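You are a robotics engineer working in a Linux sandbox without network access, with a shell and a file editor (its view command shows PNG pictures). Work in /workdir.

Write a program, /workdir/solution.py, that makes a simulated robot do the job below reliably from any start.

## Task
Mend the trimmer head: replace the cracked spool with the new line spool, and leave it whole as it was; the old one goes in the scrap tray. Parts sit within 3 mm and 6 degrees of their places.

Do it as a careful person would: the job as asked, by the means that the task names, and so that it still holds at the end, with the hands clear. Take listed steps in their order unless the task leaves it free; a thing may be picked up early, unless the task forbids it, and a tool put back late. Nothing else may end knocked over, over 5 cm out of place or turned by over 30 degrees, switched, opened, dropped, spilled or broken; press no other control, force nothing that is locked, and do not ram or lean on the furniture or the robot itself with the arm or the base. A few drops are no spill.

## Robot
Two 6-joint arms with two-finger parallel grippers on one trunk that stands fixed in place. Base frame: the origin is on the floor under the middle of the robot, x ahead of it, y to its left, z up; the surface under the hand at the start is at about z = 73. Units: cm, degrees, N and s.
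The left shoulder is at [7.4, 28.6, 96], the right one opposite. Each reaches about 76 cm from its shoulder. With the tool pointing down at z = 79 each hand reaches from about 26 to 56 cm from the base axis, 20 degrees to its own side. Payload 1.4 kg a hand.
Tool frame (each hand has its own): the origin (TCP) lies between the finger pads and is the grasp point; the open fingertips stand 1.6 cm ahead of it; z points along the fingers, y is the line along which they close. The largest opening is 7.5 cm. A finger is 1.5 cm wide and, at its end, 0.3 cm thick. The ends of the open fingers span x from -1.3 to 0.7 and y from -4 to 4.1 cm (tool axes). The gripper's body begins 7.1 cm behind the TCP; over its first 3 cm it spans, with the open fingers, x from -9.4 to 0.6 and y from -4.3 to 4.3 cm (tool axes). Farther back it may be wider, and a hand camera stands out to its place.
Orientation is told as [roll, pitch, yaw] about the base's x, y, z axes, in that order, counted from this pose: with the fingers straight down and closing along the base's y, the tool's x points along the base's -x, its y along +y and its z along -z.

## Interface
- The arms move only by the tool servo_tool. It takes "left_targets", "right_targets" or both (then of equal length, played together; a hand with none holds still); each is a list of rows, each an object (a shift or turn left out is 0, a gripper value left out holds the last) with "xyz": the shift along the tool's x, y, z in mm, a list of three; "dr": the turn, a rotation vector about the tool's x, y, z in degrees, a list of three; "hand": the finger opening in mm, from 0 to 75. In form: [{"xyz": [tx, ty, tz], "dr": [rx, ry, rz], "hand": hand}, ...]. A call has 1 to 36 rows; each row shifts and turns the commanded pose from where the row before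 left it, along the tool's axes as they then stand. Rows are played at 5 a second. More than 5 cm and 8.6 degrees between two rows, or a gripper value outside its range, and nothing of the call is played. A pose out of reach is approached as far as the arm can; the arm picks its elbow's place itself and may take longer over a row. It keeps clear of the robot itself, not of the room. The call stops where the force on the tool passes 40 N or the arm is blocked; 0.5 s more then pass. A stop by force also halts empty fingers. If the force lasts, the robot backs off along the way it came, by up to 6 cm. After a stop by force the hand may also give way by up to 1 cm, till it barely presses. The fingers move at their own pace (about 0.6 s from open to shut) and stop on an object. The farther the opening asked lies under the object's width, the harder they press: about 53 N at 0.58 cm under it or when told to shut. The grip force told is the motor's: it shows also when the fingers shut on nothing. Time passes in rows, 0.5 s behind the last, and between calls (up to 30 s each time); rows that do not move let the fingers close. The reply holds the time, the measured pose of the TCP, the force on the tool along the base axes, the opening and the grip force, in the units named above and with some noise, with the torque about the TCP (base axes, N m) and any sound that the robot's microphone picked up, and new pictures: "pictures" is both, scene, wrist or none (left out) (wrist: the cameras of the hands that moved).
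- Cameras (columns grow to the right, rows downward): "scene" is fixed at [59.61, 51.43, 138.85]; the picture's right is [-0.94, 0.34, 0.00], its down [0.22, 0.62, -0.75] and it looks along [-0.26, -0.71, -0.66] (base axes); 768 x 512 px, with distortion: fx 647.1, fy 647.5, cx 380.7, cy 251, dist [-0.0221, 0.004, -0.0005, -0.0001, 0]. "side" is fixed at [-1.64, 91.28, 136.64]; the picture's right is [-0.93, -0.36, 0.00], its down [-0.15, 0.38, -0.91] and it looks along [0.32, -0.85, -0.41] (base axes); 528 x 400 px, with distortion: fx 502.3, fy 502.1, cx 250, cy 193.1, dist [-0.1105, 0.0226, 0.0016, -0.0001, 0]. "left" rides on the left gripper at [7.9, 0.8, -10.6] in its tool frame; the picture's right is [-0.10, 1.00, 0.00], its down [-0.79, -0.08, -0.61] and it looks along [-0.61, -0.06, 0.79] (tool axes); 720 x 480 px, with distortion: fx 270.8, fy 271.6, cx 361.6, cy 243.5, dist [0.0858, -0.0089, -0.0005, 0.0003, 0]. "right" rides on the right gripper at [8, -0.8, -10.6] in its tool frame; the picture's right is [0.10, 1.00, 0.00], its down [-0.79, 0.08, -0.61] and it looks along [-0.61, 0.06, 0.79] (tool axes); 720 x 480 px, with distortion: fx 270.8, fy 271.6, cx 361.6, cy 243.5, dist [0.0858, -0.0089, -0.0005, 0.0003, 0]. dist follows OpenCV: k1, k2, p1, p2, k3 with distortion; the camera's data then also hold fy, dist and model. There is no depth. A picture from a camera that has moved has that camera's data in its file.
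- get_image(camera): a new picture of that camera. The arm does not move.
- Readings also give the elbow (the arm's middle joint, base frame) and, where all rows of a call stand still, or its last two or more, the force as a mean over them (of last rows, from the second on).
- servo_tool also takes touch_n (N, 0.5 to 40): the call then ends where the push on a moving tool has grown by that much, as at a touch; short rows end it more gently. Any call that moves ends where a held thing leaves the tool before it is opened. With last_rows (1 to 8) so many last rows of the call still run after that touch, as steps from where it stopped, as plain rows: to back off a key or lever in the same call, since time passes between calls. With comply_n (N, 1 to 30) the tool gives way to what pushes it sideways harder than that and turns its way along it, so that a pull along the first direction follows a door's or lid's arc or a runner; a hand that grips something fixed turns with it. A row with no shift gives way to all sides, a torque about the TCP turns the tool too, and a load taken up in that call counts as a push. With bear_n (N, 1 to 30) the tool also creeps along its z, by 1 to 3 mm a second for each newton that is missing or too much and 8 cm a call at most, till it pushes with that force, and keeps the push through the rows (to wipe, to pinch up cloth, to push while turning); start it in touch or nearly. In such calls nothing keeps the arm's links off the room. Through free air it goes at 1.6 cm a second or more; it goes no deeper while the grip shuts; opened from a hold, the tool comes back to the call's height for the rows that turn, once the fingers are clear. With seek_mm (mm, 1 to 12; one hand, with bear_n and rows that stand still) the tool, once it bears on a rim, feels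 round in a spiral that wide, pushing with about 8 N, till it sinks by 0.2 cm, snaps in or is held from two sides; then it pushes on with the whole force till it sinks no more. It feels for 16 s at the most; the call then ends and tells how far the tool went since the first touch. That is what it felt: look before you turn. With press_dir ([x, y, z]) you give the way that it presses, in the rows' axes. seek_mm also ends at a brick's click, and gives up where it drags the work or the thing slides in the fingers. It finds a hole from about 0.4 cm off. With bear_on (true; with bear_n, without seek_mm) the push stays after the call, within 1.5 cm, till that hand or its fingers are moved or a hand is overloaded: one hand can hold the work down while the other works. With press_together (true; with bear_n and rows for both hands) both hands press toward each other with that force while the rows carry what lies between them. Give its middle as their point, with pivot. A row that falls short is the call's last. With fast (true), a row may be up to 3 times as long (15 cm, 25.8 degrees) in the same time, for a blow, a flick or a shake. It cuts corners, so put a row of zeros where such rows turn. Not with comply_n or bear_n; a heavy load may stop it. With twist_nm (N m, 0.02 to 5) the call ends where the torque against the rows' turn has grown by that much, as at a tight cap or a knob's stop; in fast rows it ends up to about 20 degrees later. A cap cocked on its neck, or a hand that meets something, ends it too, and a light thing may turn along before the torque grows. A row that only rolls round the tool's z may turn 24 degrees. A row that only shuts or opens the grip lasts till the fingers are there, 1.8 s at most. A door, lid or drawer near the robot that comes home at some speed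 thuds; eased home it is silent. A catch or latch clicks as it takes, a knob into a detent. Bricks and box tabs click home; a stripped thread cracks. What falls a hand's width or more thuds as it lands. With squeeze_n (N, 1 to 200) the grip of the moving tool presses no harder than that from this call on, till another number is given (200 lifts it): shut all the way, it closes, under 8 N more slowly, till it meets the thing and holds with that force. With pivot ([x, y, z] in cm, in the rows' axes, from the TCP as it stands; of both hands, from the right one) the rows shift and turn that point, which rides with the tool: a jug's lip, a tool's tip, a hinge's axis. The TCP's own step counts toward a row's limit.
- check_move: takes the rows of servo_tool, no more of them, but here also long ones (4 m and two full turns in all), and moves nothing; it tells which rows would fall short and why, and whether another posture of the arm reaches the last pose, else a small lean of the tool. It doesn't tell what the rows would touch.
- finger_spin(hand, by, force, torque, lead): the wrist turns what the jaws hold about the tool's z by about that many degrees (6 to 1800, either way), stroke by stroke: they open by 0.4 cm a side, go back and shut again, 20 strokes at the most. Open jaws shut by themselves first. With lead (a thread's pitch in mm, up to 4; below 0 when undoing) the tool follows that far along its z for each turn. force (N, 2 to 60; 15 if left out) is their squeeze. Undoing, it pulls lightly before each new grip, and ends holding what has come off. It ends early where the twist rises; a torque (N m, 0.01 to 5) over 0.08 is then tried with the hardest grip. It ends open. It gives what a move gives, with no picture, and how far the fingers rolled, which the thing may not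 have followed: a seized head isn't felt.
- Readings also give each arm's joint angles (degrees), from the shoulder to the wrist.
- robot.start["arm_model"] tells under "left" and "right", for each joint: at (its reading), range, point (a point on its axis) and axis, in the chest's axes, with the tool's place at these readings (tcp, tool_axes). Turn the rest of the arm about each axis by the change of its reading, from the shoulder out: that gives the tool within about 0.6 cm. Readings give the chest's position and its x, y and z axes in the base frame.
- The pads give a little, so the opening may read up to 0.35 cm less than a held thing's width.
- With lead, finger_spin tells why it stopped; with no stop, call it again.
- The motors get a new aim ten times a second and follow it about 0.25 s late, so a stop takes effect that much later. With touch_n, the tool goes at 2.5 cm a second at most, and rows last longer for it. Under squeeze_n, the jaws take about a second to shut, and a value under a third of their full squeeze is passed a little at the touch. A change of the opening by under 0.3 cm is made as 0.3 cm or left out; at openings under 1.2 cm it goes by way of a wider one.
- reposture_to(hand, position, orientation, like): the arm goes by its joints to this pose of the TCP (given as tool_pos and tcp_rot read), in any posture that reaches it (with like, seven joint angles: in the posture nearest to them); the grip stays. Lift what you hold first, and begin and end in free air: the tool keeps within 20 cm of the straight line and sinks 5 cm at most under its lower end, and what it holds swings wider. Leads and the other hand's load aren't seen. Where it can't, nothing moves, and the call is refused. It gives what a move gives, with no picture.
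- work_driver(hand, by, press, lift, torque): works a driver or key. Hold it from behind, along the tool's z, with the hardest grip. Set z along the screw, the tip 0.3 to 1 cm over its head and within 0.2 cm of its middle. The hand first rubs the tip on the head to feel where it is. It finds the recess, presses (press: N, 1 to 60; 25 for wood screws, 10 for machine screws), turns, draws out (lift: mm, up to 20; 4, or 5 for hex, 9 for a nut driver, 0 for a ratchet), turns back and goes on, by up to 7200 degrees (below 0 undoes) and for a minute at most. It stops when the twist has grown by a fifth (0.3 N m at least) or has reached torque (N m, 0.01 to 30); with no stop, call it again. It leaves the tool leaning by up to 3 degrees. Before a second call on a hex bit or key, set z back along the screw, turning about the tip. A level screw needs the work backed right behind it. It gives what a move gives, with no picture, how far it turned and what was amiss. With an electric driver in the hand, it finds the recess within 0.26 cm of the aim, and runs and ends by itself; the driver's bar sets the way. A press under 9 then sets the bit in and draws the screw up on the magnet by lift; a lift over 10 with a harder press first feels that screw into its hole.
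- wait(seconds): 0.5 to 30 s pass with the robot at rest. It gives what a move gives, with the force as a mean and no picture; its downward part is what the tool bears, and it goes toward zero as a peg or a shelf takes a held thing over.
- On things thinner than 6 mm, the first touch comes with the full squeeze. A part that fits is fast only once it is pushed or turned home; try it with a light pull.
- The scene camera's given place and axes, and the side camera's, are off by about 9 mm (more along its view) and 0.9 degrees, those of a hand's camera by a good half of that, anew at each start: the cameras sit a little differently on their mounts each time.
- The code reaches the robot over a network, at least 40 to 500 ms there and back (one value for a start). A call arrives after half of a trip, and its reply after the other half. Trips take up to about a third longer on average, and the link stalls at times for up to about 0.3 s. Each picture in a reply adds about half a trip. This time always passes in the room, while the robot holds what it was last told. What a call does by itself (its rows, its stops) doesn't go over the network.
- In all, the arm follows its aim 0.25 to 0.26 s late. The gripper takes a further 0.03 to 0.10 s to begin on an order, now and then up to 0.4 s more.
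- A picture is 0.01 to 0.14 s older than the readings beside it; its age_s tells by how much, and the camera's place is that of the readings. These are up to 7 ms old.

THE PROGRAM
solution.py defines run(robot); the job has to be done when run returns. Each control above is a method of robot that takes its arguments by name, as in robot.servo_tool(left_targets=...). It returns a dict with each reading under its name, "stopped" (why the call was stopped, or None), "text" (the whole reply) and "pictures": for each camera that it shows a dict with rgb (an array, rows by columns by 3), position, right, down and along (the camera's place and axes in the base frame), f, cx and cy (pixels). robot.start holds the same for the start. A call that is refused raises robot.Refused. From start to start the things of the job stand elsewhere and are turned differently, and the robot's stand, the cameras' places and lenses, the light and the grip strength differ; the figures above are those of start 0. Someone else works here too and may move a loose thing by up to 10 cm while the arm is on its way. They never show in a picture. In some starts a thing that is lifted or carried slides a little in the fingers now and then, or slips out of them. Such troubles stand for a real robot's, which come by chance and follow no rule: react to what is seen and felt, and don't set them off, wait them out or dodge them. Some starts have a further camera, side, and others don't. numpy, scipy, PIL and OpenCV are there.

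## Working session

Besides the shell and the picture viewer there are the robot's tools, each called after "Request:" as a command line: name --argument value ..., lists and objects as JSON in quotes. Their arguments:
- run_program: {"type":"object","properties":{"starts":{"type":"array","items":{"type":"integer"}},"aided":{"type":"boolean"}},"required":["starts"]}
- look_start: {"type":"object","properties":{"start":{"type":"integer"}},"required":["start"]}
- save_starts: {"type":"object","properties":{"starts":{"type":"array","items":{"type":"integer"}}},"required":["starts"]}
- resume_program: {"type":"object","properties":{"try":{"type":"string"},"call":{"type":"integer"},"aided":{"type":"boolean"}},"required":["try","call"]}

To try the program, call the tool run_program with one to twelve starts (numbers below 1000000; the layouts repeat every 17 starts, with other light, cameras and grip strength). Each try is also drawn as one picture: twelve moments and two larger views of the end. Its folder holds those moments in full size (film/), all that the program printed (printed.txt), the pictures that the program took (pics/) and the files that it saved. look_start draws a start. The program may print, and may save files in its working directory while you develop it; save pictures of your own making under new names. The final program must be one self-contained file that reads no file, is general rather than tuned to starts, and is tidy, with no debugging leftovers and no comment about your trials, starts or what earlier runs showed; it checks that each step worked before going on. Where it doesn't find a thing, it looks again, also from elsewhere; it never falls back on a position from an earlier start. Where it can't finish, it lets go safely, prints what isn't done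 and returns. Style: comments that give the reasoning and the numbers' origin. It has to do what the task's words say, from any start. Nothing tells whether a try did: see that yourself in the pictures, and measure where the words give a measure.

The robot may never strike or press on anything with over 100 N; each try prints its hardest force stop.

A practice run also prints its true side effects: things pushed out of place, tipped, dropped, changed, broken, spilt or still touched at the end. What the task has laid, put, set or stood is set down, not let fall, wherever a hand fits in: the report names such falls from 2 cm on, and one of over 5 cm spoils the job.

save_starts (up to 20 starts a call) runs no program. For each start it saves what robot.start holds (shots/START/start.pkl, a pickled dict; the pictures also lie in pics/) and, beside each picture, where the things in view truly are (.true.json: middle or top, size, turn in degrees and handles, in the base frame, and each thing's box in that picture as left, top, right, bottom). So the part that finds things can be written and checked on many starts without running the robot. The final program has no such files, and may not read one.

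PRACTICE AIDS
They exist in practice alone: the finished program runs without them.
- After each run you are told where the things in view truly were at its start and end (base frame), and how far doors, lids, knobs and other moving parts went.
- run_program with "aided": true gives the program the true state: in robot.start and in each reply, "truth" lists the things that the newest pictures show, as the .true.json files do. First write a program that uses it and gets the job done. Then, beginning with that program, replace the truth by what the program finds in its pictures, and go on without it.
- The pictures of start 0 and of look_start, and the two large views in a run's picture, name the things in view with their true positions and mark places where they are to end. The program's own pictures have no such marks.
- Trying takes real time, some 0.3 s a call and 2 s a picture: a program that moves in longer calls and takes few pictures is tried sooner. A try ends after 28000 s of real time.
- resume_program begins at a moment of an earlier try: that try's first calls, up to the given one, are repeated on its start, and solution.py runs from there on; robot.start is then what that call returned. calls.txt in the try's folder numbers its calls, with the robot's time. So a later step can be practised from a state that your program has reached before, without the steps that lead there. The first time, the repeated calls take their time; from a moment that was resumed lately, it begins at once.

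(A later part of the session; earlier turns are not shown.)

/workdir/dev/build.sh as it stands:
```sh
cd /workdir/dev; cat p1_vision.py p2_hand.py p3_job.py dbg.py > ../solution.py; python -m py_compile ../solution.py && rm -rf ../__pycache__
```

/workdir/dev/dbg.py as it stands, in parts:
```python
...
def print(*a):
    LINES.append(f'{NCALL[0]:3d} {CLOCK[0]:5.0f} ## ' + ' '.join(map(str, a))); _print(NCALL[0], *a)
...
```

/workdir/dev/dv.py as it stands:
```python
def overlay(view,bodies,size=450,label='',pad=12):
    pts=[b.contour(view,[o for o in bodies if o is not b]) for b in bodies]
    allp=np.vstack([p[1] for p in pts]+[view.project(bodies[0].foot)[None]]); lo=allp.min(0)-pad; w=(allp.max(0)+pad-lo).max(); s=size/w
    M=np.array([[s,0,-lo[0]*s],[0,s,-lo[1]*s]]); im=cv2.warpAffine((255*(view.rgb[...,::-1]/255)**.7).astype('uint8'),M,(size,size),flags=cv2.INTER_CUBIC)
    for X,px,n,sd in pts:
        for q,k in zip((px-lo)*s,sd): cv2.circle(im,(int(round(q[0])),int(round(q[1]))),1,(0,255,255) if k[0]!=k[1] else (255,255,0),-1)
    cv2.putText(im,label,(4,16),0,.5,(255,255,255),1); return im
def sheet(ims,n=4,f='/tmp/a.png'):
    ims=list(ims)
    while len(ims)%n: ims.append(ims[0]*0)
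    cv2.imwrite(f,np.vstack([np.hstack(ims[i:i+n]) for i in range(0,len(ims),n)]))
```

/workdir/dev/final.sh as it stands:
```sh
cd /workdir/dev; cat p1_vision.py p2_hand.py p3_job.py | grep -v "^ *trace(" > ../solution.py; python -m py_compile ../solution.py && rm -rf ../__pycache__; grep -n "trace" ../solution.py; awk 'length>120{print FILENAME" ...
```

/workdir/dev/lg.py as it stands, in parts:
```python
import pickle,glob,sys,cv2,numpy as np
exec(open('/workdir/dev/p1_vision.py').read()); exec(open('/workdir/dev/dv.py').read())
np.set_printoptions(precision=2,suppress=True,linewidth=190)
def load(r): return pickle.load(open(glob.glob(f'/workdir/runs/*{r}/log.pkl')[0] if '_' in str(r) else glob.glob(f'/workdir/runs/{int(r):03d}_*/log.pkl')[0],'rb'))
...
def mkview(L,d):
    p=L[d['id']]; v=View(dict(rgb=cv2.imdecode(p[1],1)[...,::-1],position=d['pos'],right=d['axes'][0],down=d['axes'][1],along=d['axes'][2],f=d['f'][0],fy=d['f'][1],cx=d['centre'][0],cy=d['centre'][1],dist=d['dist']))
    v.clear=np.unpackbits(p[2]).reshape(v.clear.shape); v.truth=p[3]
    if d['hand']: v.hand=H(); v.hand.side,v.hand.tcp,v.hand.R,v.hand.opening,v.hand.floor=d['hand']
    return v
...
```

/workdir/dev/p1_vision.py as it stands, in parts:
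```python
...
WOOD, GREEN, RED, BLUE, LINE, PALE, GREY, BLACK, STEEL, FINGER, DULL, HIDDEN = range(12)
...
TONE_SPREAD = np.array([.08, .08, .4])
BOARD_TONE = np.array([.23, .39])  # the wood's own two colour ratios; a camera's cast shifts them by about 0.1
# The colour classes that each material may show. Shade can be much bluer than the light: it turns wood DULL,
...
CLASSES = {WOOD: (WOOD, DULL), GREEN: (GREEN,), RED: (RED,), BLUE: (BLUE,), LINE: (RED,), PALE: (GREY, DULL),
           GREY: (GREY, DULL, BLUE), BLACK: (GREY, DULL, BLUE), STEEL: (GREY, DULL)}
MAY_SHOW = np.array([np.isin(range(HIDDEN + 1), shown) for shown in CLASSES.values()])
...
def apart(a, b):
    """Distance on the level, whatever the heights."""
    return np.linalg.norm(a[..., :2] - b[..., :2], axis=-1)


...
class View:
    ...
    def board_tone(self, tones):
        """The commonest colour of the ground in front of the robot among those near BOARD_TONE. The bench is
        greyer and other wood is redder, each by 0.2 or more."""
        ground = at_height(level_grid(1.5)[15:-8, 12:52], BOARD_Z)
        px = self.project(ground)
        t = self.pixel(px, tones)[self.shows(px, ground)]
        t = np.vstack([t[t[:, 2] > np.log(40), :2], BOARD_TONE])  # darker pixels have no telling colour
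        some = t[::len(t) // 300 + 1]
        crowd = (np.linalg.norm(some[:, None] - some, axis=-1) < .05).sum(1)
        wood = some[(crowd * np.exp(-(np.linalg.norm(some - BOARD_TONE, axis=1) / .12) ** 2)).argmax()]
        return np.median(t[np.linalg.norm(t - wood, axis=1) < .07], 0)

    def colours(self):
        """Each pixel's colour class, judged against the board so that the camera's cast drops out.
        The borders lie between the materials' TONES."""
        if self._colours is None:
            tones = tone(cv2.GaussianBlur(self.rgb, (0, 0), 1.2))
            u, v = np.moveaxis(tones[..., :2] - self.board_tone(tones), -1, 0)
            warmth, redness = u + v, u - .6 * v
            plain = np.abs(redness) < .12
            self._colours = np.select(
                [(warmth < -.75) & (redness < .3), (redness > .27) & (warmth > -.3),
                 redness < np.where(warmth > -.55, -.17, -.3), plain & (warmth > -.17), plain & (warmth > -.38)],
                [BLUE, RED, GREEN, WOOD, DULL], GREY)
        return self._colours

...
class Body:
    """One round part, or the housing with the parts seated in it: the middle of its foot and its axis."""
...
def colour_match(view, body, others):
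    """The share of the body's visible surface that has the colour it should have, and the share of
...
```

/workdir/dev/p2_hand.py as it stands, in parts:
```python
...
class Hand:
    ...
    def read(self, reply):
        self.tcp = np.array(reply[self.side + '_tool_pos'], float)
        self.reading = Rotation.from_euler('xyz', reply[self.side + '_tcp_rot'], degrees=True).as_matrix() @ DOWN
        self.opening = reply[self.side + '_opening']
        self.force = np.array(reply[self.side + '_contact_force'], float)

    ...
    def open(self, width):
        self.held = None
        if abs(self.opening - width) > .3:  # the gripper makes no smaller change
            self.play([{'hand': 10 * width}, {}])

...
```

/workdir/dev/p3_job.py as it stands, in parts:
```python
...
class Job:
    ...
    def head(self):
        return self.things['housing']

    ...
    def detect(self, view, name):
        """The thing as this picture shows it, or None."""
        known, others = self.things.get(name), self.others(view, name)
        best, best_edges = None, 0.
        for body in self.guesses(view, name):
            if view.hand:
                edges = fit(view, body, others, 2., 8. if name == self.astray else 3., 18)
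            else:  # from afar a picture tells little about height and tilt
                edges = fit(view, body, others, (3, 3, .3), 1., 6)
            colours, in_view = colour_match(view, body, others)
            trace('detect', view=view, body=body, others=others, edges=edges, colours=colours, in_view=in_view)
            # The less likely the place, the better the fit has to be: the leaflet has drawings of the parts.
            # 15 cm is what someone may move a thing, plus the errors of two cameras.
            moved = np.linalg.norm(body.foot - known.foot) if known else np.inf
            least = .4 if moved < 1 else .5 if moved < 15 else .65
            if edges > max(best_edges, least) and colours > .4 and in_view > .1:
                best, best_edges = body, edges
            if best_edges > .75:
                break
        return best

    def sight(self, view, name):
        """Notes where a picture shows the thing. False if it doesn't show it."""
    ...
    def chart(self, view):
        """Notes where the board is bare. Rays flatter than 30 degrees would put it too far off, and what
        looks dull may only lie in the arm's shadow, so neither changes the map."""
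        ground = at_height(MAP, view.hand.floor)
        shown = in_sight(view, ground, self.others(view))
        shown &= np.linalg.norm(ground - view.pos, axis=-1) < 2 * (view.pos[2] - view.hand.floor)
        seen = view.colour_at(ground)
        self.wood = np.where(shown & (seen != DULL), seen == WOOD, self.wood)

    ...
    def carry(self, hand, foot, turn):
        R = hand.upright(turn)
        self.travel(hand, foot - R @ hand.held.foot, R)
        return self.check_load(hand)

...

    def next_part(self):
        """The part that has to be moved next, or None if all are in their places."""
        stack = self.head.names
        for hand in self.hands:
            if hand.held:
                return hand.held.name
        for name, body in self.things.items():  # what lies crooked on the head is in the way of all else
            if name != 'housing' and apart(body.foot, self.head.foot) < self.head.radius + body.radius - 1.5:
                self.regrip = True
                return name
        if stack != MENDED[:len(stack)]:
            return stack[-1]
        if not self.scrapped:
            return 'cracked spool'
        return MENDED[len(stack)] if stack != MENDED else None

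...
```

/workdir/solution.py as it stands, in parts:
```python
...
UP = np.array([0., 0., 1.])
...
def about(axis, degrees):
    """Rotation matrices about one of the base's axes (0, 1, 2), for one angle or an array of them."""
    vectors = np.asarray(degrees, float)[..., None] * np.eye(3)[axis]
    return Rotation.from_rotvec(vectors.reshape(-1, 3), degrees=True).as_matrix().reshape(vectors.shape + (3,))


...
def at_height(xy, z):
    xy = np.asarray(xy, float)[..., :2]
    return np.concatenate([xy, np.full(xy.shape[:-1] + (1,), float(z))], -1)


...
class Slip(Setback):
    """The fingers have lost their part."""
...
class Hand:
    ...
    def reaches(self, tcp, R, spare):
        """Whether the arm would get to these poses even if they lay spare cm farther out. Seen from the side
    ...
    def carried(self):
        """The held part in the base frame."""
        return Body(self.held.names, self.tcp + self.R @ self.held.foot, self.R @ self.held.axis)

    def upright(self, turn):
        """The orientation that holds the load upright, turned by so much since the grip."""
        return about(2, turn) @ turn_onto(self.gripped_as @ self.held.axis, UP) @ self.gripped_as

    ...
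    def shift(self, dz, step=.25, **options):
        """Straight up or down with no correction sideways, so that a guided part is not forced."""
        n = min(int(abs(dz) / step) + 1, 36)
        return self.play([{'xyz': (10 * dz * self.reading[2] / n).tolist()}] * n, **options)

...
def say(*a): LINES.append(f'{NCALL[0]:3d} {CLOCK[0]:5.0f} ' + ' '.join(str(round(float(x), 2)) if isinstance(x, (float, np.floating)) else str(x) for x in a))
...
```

```bash
cd /workdir/dev; python - <<'EOF'
def sub(f,a,b):
    s=open(f).read(); assert s.count(a)==1,(f,a,s.count(a)); open(f,'w').write(s.replace(a,b))
p1,p3='p1_vision.py','p3_job.py'
sub(p1,"""BOARD_TONE = np.array([.23, .39])  # the wood's own two colour ratios; a camera's cast shifts them by about 0.1""",
"""BOARD_TONE = np.array([.23, .39, 4.7])  # the wood's own tone; a camera's cast shifts its ratios by about 0.1""")
sub(p1,"""           GREY: (GREY, DULL, BLUE), BLACK: (GREY, DULL, BLUE), STEEL: (GREY, DULL)}""",
"""           **dict.fromkeys((GREY, BLACK, STEEL), (GREY, DULL, BLUE, BLACK))}""")
sub(p1,"""        t = np.vstack([t[t[:, 2] > np.log(40), :2], BOARD_TONE])  # darker pixels have no telling colour
        some = t[::len(t) // 300 + 1]
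        crowd = (np.linalg.norm(some[:, None] - some, axis=-1) < .05).sum(1)
        wood = some[(crowd * np.exp(-(np.linalg.norm(some - BOARD_TONE, axis=1) / .12) ** 2)).argmax()]
        return np.median(t[np.linalg.norm(t - wood, axis=1) < .07], 0)""",
"""        t = np.vstack([t[t[:, 2] > np.log(40)], BOARD_TONE])  # darker pixels have no telling colour
        some = t[::len(t) // 300 + 1]
        crowd = (apart(some[:, None], some) < .05).sum(1)
        wood = some[(crowd * np.exp(-(apart(some, BOARD_TONE) / .12) ** 2)).argmax()]
        return np.median(t[apart(t, wood) < .07], 0)""")
sub(p1,'''    """Distance on the level, whatever the heights."""''','''    """Distance in the first two coordinates: of places on the level, of tones whatever their brightness."""''')
sub(p1,"""            u, v = np.moveaxis(tones[..., :2] - self.board_tone(tones), -1, 0)""","""            u, v, light = np.moveaxis(tones - self.board_tone(tones), -1, 0)""")
sub(p1,"""            self._colours = np.select(
                [(warmth < -.75) & (redness < .3), (redness > .27) & (warmth > -.3),
                 redness < np.where(warmth > -.55, -.17, -.3), plain & (warmth > -.17), plain & (warmth > -.38)],
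                [BLUE, RED, GREEN, WOOD, DULL], GREY)""",
"""            tests = {BLUE: (warmth < -.75) & (redness < .3), RED: (redness > .27) & (warmth > -.3),
                     GREEN: redness < np.where(warmth > -.55, -.17, -.3), WOOD: plain & (warmth > -.17),
                     BLACK: light < -.85, DULL: plain & (warmth > -.38)}
            self._colours = np.select(list(tests.values()), list(tests), GREY)""")
sub(p3,"looks dull may only lie","looks dull or black may only lie")
sub(p3,"np.where(shown & (seen != DULL), seen == WOOD, self.wood)","np.where(shown & ~np.isin(seen, (DULL, BLACK)), seen == WOOD, self.wood)")
EOF
sh final.sh; sh build.sh; cat > t15.py <<'EOF'
from lg import *
import collections
from multiprocessing import Pool
def one(f):
    L=pickle.load(open(f,'rb')); groups={}; out=[]
    for i,e in enumerate(L):
        if e[0]=='detect' and e[4]>.45: groups.setdefault((e[1]['id'],e[2][0][0]),[]).append((e[4],i))
    for (vid,n),g in groups.items():
        best=L[max(g)[1]]; v=mkview(L,best[1]); false=[x for x in g if np.linalg.norm(L[x[1]][2][1]-best[2][1])>4]
        for tag,k in (('true',max(g)),('false',max(false) if false else None)):
            if k:
                e=L[k[1]]; c,iv=colour_match(v,Body(*e[2]),[Body(*o) for o in e[3]]); out.append(((tag,n,len(e[2][0])),(round(c,2),round(k[0],2),f.split('/')[3][1:],k[1])))
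    return out
G=collections.defaultdict(list)
with Pool(2) as p:
    for out in p.map(one,sorted(sum([glob.glob(f'/workdir/runs/{a:03d}_*/log.pkl') for a in (20,21,25,26)],[]))):
        for k,x in out: G[k].append(x)
for k,g in sorted(G.items()):
    g.sort(); print(k,len(g),[(float(a),float(b),c,d) for a,b,c,d in (g[:3] if k[0]=='true' else g[-3:])])
EOF
OMP_NUM_THREADS=1 python t15.py
```

```text
('false', 'cracked spool', 1) 11 [(0.45, 0.5, '20_start104', 113), (0.48, 0.52, '20_start102', 174), (1.0, 0.48, '20_start100', 112)]
('false', 'housing', 2) 1 [(0.92, 0.45, '26_start124', 243)]
('false', 'housing', 3) 2 [(1.0, 0.5, '21_start120', 255), (1.0, 0.55, '20_start103', 201)]
('false', 'new spool', 1) 1 [(0.0, 0.56, '20_start109', 151)]
('true', 'cover', 1) 216 [(0.81, 0.91, '21_start122', 256), (0.82, 0.99, '21_start117', 288), (0.83, 0.99, '21_start117', 310)]
('true', 'cracked spool', 1) 61 [(0.8, 0.61, '20_start105', 148), (0.8, 0.71, '20_start105', 135), (0.85, 0.53, '20_start105', 195)]
('true', 'housing', 1) 169 [(0.9, 0.85, '20_start103', 138), (0.92, 0.66, '26_start129', 147), (0.93, 0.63, '26_start124', 171)]
('true', 'housing', 2) 224 [(0.86, 0.82, '25_start235', 344), (0.87, 0.81, '21_start116', 218), (0.88, 0.81, '25_start114', 222)]
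('true', 'housing', 3) 264 [(0.86, 0.87, '25_start215', 234), (0.88, 0.83, '25_start215', 238), (0.88, 0.9, '25_start113', 202)]
('true', 'housing', 4) 267 [(0.74, 0.89, '20_start106', 6), (0.8, 0.89, '21_start117', 291), (0.82, 0.89, '20_start104', 6)]
('true', 'knob', 1) 176 [(0.7, 0.77, '21_start115', 218), (0.76, 0.78, '21_start115', 270), (0.88, 0.89, '21_start115', 214)]
('true', 'new spool', 1) 195 [(0.72, 0.6, '26_start134', 3), (0.76, 0.48, '25_start28', 2), (0.78, 0.8, '20_start100', 3)]
```

```bash
cd /workdir/dev; python - <<'EOF'
def sub(f,a,b):
    s=open(f).read(); assert s.count(a)==1,(f,a,s.count(a)); open(f,'w').write(s.replace(a,b))
p3='p3_job.py'
sub(p3,"and colours > .4 and","and colours > .55 and")
sub(p3,"""        for name, body in self.things.items():  # what lies crooked on the head is in the way of all else
            if name != 'housing' and apart(body.foot, self.head.foot) < self.head.radius + body.radius - 1.5:
                self.regrip = True
                return name
""","""        fallen = [name for name in self.things if self.in_the_way(name)]
        if fallen:
            self.regrip = True
            return max(fallen, key=lambda name: self.things[name].foot[2])
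""")
sub(p3,"""    def next_part(self):""","""    def in_the_way(self, name):
        \"\"\"Whether a loose part overlaps the head, the tray or another part by more than the errors of sight.\"\"\"
        if name == 'housing' or (name == 'cracked spool' and self.scrapped):
            return False
        part = self.things[name]
        return any(apart(part.foot, other.foot) < part.radius + other.radius - 1.5
                   for other in (*self.things.values(), self.tray) if other is not part)

    def next_part(self):""")
EOF
sh final.sh; sh build.sh
cat > stage2.py <<'EOF'

# ======== practice only: lets a carried part go in mid-air once or twice, over a chosen thing, to test the recovery
STAGED = []; _park = Job.park
def staged_park(self, hand, foot, turn):
    name = hand.held.name
    if name in STAGED or name == 'new spool': return _park(self, hand, foot, turn)
    STAGED.append(name); rng = np.random.default_rng(int(abs(self.head.foot[0]) * 1000) + len(STAGED))
    cands = [b for k, b in self.things.items() if k != 'housing'] + [self.tray]
    cands = [b for b in cands if hand.reaches(b.foot + 12 * UP, hand.upright(0), 3.)]
    if not cands: return _park(self, hand, foot, turn)
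    b = cands[rng.integers(len(cands))]
    off = about(2, rng.uniform(0, 360))[:, 0] * rng.uniform(0, b.radius)
    self.carry(hand, at_height(b.foot + off, hand.floor + 6.5), 0); say('STAGE', name, getattr(b, 'name', 'tray'), off)
    slip = Slip(hand.carried()); hand.open(7.5); hand.shift(2); raise slip
Job.park = staged_park
EOF
cat stage2.py >> ../solution.py
```

```text
(no output)
```

Request:
run_program --starts '[1,2,4,6,8,13]' --aided true

```text
start 1: the program ran to its end; ended at 301 s after 207 calls; force stops 0; side effects: none; picture: runs/027_start1/film.png
truly, at the start (base frame, cm): trimmer head middle [44.9, 8.3, 77.4], turned -49.0 degrees; new line spool middle [42.5, -7.9, 76.2], turned 105.0 degrees; bump knob middle [44.9, 8.3, 81.8], turned -49.0 degrees; head cover middle [44.9, 8.3, 81.0], turned -49.0 degrees; scrap tray top [52.9, 26.9, 74.6], turned 88.0 degrees; trimmer head board middle [44.8, 5.1, 73.6], turned -92.0 degrees; scrap tray middle [52.9, 26.9, 75.6], turned -92.0 degrees
truly, at the end (base frame, cm): trimmer head middle [44.9, 8.3, 77.4], turned -49.0 degrees; new line spool middle [45.0, 8.3, 79.6], turned 115.0 degrees; bump knob middle [45.0, 8.3, 81.8], turned -49.0 degrees; head cover middle [44.9, 8.3, 81.0], turned -50.0 degrees; cracked spool middle [52.6, 26.9, 76.6], turned -39.0 degrees; scrap tray top [52.9, 26.9, 74.6], turned 88.0 degrees; scrap tray middle [52.9, 26.9, 75.6], turned -92.0 degrees
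25 Setback: the cover slipped from the fingers.
65 Setback: the knob slipped from the fingers.
207 The head is mended and the old spool is in the tray.

start 2: the program ran to its end; ended at 622 s after 428 calls; force stops 0; side effects: none; picture: runs/027_start2/film.png
truly, at the start (base frame, cm): trimmer head middle [36.8, -5.1, 77.4], turned -87.0 degrees; new line spool middle [36.4, -28.3, 76.2], turned 142.0 degrees; bump knob middle [36.8, -5.1, 81.8], turned -87.0 degrees; head cover middle [36.8, -5.1, 81.0], turned -87.0 degrees; scrap tray top [47.0, 14.4, 74.6], turned 90.0 degrees; trimmer head board middle [39.5, -7.6, 73.6], turned -90.0 degrees; scrap tray middle [47.0, 14.4, 75.6], turned -90.0 degrees; trimmer head leaflet middle [70.6, -7.2, 86.3], turned -96.0 degrees
truly, at the end (base frame, cm): trimmer head middle [36.8, -5.1, 77.4], turned -87.0 degrees; new line spool middle [36.8, -5.0, 79.6], turned 156.0 degrees; bump knob middle [43.2, -25.0, 76.0], turned -100.0 degrees; head cover middle [47.0, -18.4, 75.5], turned -88.0 degrees; cracked spool middle [47.0, 14.6, 76.6], turned -67.0 degrees; scrap tray top [47.0, 14.4, 74.6], turned 90.0 degrees
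25 Setback: the cover slipped from the fingers.
65 Setback: the knob slipped from the fingers.
106 Setback: the new spool slipped from the fingers.
148 Setback: the fingers shut to 5.31 cm, which is not the width of the knob.
160 Setback: the fingers shut to 5.46 cm, which is not the width of the knob.
172 Setback: the fingers shut to 5.55 cm, which is not the width of the knob.
184 Setback: the fingers shut to 5.49 cm, which is not the width of the knob.
196 Setback: the fingers shut to 5.49 cm, which is not the width of the knob.
208 Setback: the fingers shut to 5.49 cm, which is not the width of the knob.
220 Setback: the fingers shut to 5.49 cm, which is not the width of the knob.
232 Setback: the fingers shut to 5.49 cm, which is not the width of the knob.
244 Setback: the fingers shut to 5.49 cm, which is not the width of the knob.
256 Setback: the fingers shut to 5.55 cm, which is not the width of the knob.
268 Setback: the fingers shut to 5.49 cm, which is not the width of the knob.
280 Setback: the fingers shut to 5.55 cm, which is not the width of the knob.
292 Setback: the fingers shut to 5.49 cm, which is not the width of the knob.
304 Setback: the fingers shut to 5.52 cm, which is not the width of the knob.
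316 Setback: the fingers shut to 5.52 cm, which is not the width of the knob.
328 Setback: the fingers shut to 5.49 cm, which is not the width of the knob.
340 Setback: the fingers shut to 5.55 cm, which is not the width of the knob.
352 Setback: the fingers shut to 5.49 cm, which is not the width of the knob.
364 Setback: the fingers shut to 5.52 cm, which is not the width of the knob.
376 Setback: the fingers shut to 5.49 cm, which is not the width of the knob.
388 Setback: the fingers shut to 5.49 cm, which is not the width of the knob.
400 Setback: the fingers shut to 5.52 cm, which is not the width of the knob.
412 Setback: the fingers shut to 5.46 cm, which is not the width of the knob.
424 Setback: the fingers shut to 5.52 cm, which is not the width of the knob.
424 Giving up, as the setbacks do not end.
428 Not done: the knob is not fitted; the cover is not fitted; the cover is not known to be fast.

start 4: the program ran to its end; ended at 221 s after 112 calls; force stops 0; side effects: none; picture: runs/027_start4/film.png
truly, at the start (base frame, cm): trimmer head middle [35.9, -2.2, 77.4], turned -109.0 degrees; new line spool middle [34.9, -21.1, 76.2], turned -143.0 degrees; bump knob middle [35.9, -2.2, 81.8], turned -109.0 degrees; head cover middle [35.9, -2.2, 81.0], turned -109.0 degrees; scrap tray top [49.3, 16.6, 74.6], turned 88.0 degrees; trimmer head board middle [41.0, -5.0, 73.6], turned -92.0 degrees; scrap tray middle [49.3, 16.6, 75.6], turned -92.0 degrees
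truly, at the end (base frame, cm): trimmer head middle [35.9, -2.2, 77.4], turned -109.0 degrees; new line spool middle [34.9, -21.1, 76.2], turned -143.0 degrees; bump knob middle [35.9, -2.2, 81.8], turned -109.0 degrees; head cover middle [35.4, -23.9, 77.6], turned -112.0 degrees; cracked spool middle [35.9, -2.2, 79.6], turned -109.0 degrees; scrap tray top [49.3, 16.6, 74.6], turned 88.0 degrees
25 Setback: the cover slipped from the fingers.
29 Looking for the new spool from elsewhere.
41 Setback: the new spool was not under the hand.
44 Looking for the new spool from elsewhere.
59 Setback: the new spool was not under the hand.
62 Looking for the new spool from elsewhere.
74 Setback: the new spool was not under the hand.
77 Looking for the new spool from elsewhere.
110 Giving up, as the new spool was not found.
112 Not done: the cracked spool is not in the scrap tray; the new spool is not fitted; the knob is not fitted; the cover is not fitted; the cover is not known to be fast.

start 6: the program ran to its end; ended at 577 s after 381 calls; force stops 0; side effects: none; picture: runs/027_start6/film.png
truly, at the start (base frame, cm): trimmer head middle [36.3, -6.5, 77.4], turned -91.0 degrees; new line spool middle [49.7, -23.8, 76.2], turned -162.0 degrees; bump knob middle [36.3, -6.5, 81.8], turned -91.0 degrees; head cover middle [36.3, -6.5, 81.0], turned -91.0 degrees; scrap tray top [46.2, 20.7, 74.6], turned 92.0 degrees; trimmer head board middle [39.5, -1.6, 73.6], turned -88.0 degrees; scrap tray middle [46.2, 20.7, 75.6], turned -88.0 degrees; trimmer head leaflet middle [71.8, 2.3, 86.3], turned -87.0 degrees
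truly, at the end (base frame, cm): trimmer head middle [36.3, -6.5, 77.4], turned -91.0 degrees; new line spool middle [36.3, -6.5, 79.6], turned -140.0 degrees; bump knob middle [50.9, -10.9, 76.0], turned 84.0 degrees; head cover middle [37.3, -23.6, 75.5], turned -91.0 degrees; cracked spool middle [45.7, 21.1, 76.6], turned -61.0 degrees; scrap tray top [46.2, 20.7, 74.6], turned 92.0 degrees; scrap tray middle [46.2, 20.7, 75.6], turned -88.0 degrees
47 Setback: the knob slipped from the fingers.
113 Setback: the fingers shut to 5.53 cm, which is not the width of the knob.
125 Setback: the fingers shut to 5.61 cm, which is not the width of the knob.
137 Setback: the fingers shut to 5.59 cm, which is not the width of the knob.
149 Setback: the fingers shut to 5.58 cm, which is not the width of the knob.
161 Setback: the fingers shut to 5.3 cm, which is not the width of the knob.
173 Setback: the fingers shut to 5.71 cm, which is not the width of the knob.
185 Setback: the fingers shut to 5.67 cm, which is not the width of the knob.
197 Setback: the fingers shut to 5.65 cm, which is not the width of the knob.
208 Setback: the fingers met something on the way down to the knob.
218 Setback: the fingers met something on the way down to the knob.
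228 Setback: the fingers met something on the way down to the knob.
238 Setback: the fingers met something on the way down to the knob.
248 Setback: the fingers met something on the way down to the knob.
258 Setback: the fingers met something on the way down to the knob.
268 Setback: the fingers met something on the way down to the knob.
278 Setback: the fingers met something on the way down to the knob.
288 Setback: the fingers met something on the way down to the knob.
298 Setback: the fingers met something on the way down to the knob.
308 Setback: the fingers met something on the way down to the knob.
318 Setback: the fingers met something on the way down to the knob.
328 Setback: the fingers met something on the way down to the knob.
338 Setback: the fingers met something on the way down to the knob.
348 Setback: the fingers met something on the way down to the knob.
358 Setback: the fingers met something on the way down to the knob.
368 Setback: the fingers met something on the way down to the knob.
378 Setback: the fingers met something on the way down to the knob.
378 Giving up, as the setbacks do not end.
381 Not done: the knob is not fitted; the cover is not fitted; the cover is not known to be fast.

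start 8: the program ran to its end; ended at 448 s after 217 calls; force stops 0; side effects: none; picture: runs/027_start8/film.png
truly, at the start (base frame, cm): trimmer head middle [39.2, 2.1, 77.4], turned -68.0 degrees; new line spool middle [34.2, -23.8, 76.2], turned 89.0 degrees; bump knob middle [39.2, 2.1, 81.8], turned -68.0 degrees; head cover middle [39.2, 2.1, 81.0], turned -68.0 degrees; scrap tray top [40.3, 24.4, 74.6], turned 89.0 degrees; trimmer head board middle [32.5, 2.5, 73.6], turned -91.0 degrees; scrap tray middle [40.3, 24.4, 75.6], turned -91.0 degrees; trimmer head leaflet middle [62.6, -1.3, 86.3], turned -88.0 degrees
truly, at the end (base frame, cm): trimmer head middle [39.2, 2.1, 77.4], turned -68.0 degrees; new line spool middle [39.3, 2.0, 79.6], turned 108.0 degrees; bump knob middle [39.3, 2.1, 81.8], turned -69.0 degrees; head cover middle [39.2, 2.1, 81.0], turned -69.0 degrees; cracked spool middle [40.3, 23.9, 76.6], turned -38.0 degrees; scrap tray top [40.3, 24.4, 74.6], turned 89.0 degrees; scrap tray middle [40.3, 24.4, 75.6], turned -91.0 degrees
25 Setback: the cover slipped from the fingers.
66 Setback: the knob slipped from the fingers.
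217 The head is mended and the old spool is in the tray.

start 13: the program ran to its end; ended at 344 s after 240 calls; force stops 0; side effects: none; picture: runs/027_start13/film.png
truly, at the start (base frame, cm): trimmer head middle [41.2, -4.7, 77.4], turned -111.0 degrees; new line spool middle [47.2, -25.5, 76.2], turned 30.0 degrees; bump knob middle [41.2, -4.7, 81.8], turned -111.0 degrees; head cover middle [41.2, -4.7, 81.0], turned -111.0 degrees; scrap tray top [53.8, 21.4, 74.6], turned 91.0 degrees; trimmer head board middle [46.5, -0.6, 73.6], turned -89.0 degrees; scrap tray middle [53.8, 21.4, 75.6], turned -89.0 degrees
truly, at the end (base frame, cm): trimmer head middle [41.2, -4.7, 77.4], turned -111.0 degrees; new line spool middle [41.3, -4.7, 79.6], turned 51.0 degrees; bump knob middle [41.3, -4.7, 81.8], turned -111.0 degrees; head cover middle [41.2, -4.7, 81.0], turned -111.0 degrees; cracked spool middle [53.6, 21.2, 76.6], turned -91.0 degrees; scrap tray top [53.8, 21.4, 74.6], turned 91.0 degrees
25 Setback: the cover slipped from the fingers.
50 Setback: there is no place in reach for the cover.
77 Setback: the knob slipped from the fingers.
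194 Setback: the cover slipped from the fingers.
240 The head is mended and the old spool is in the tray.
```

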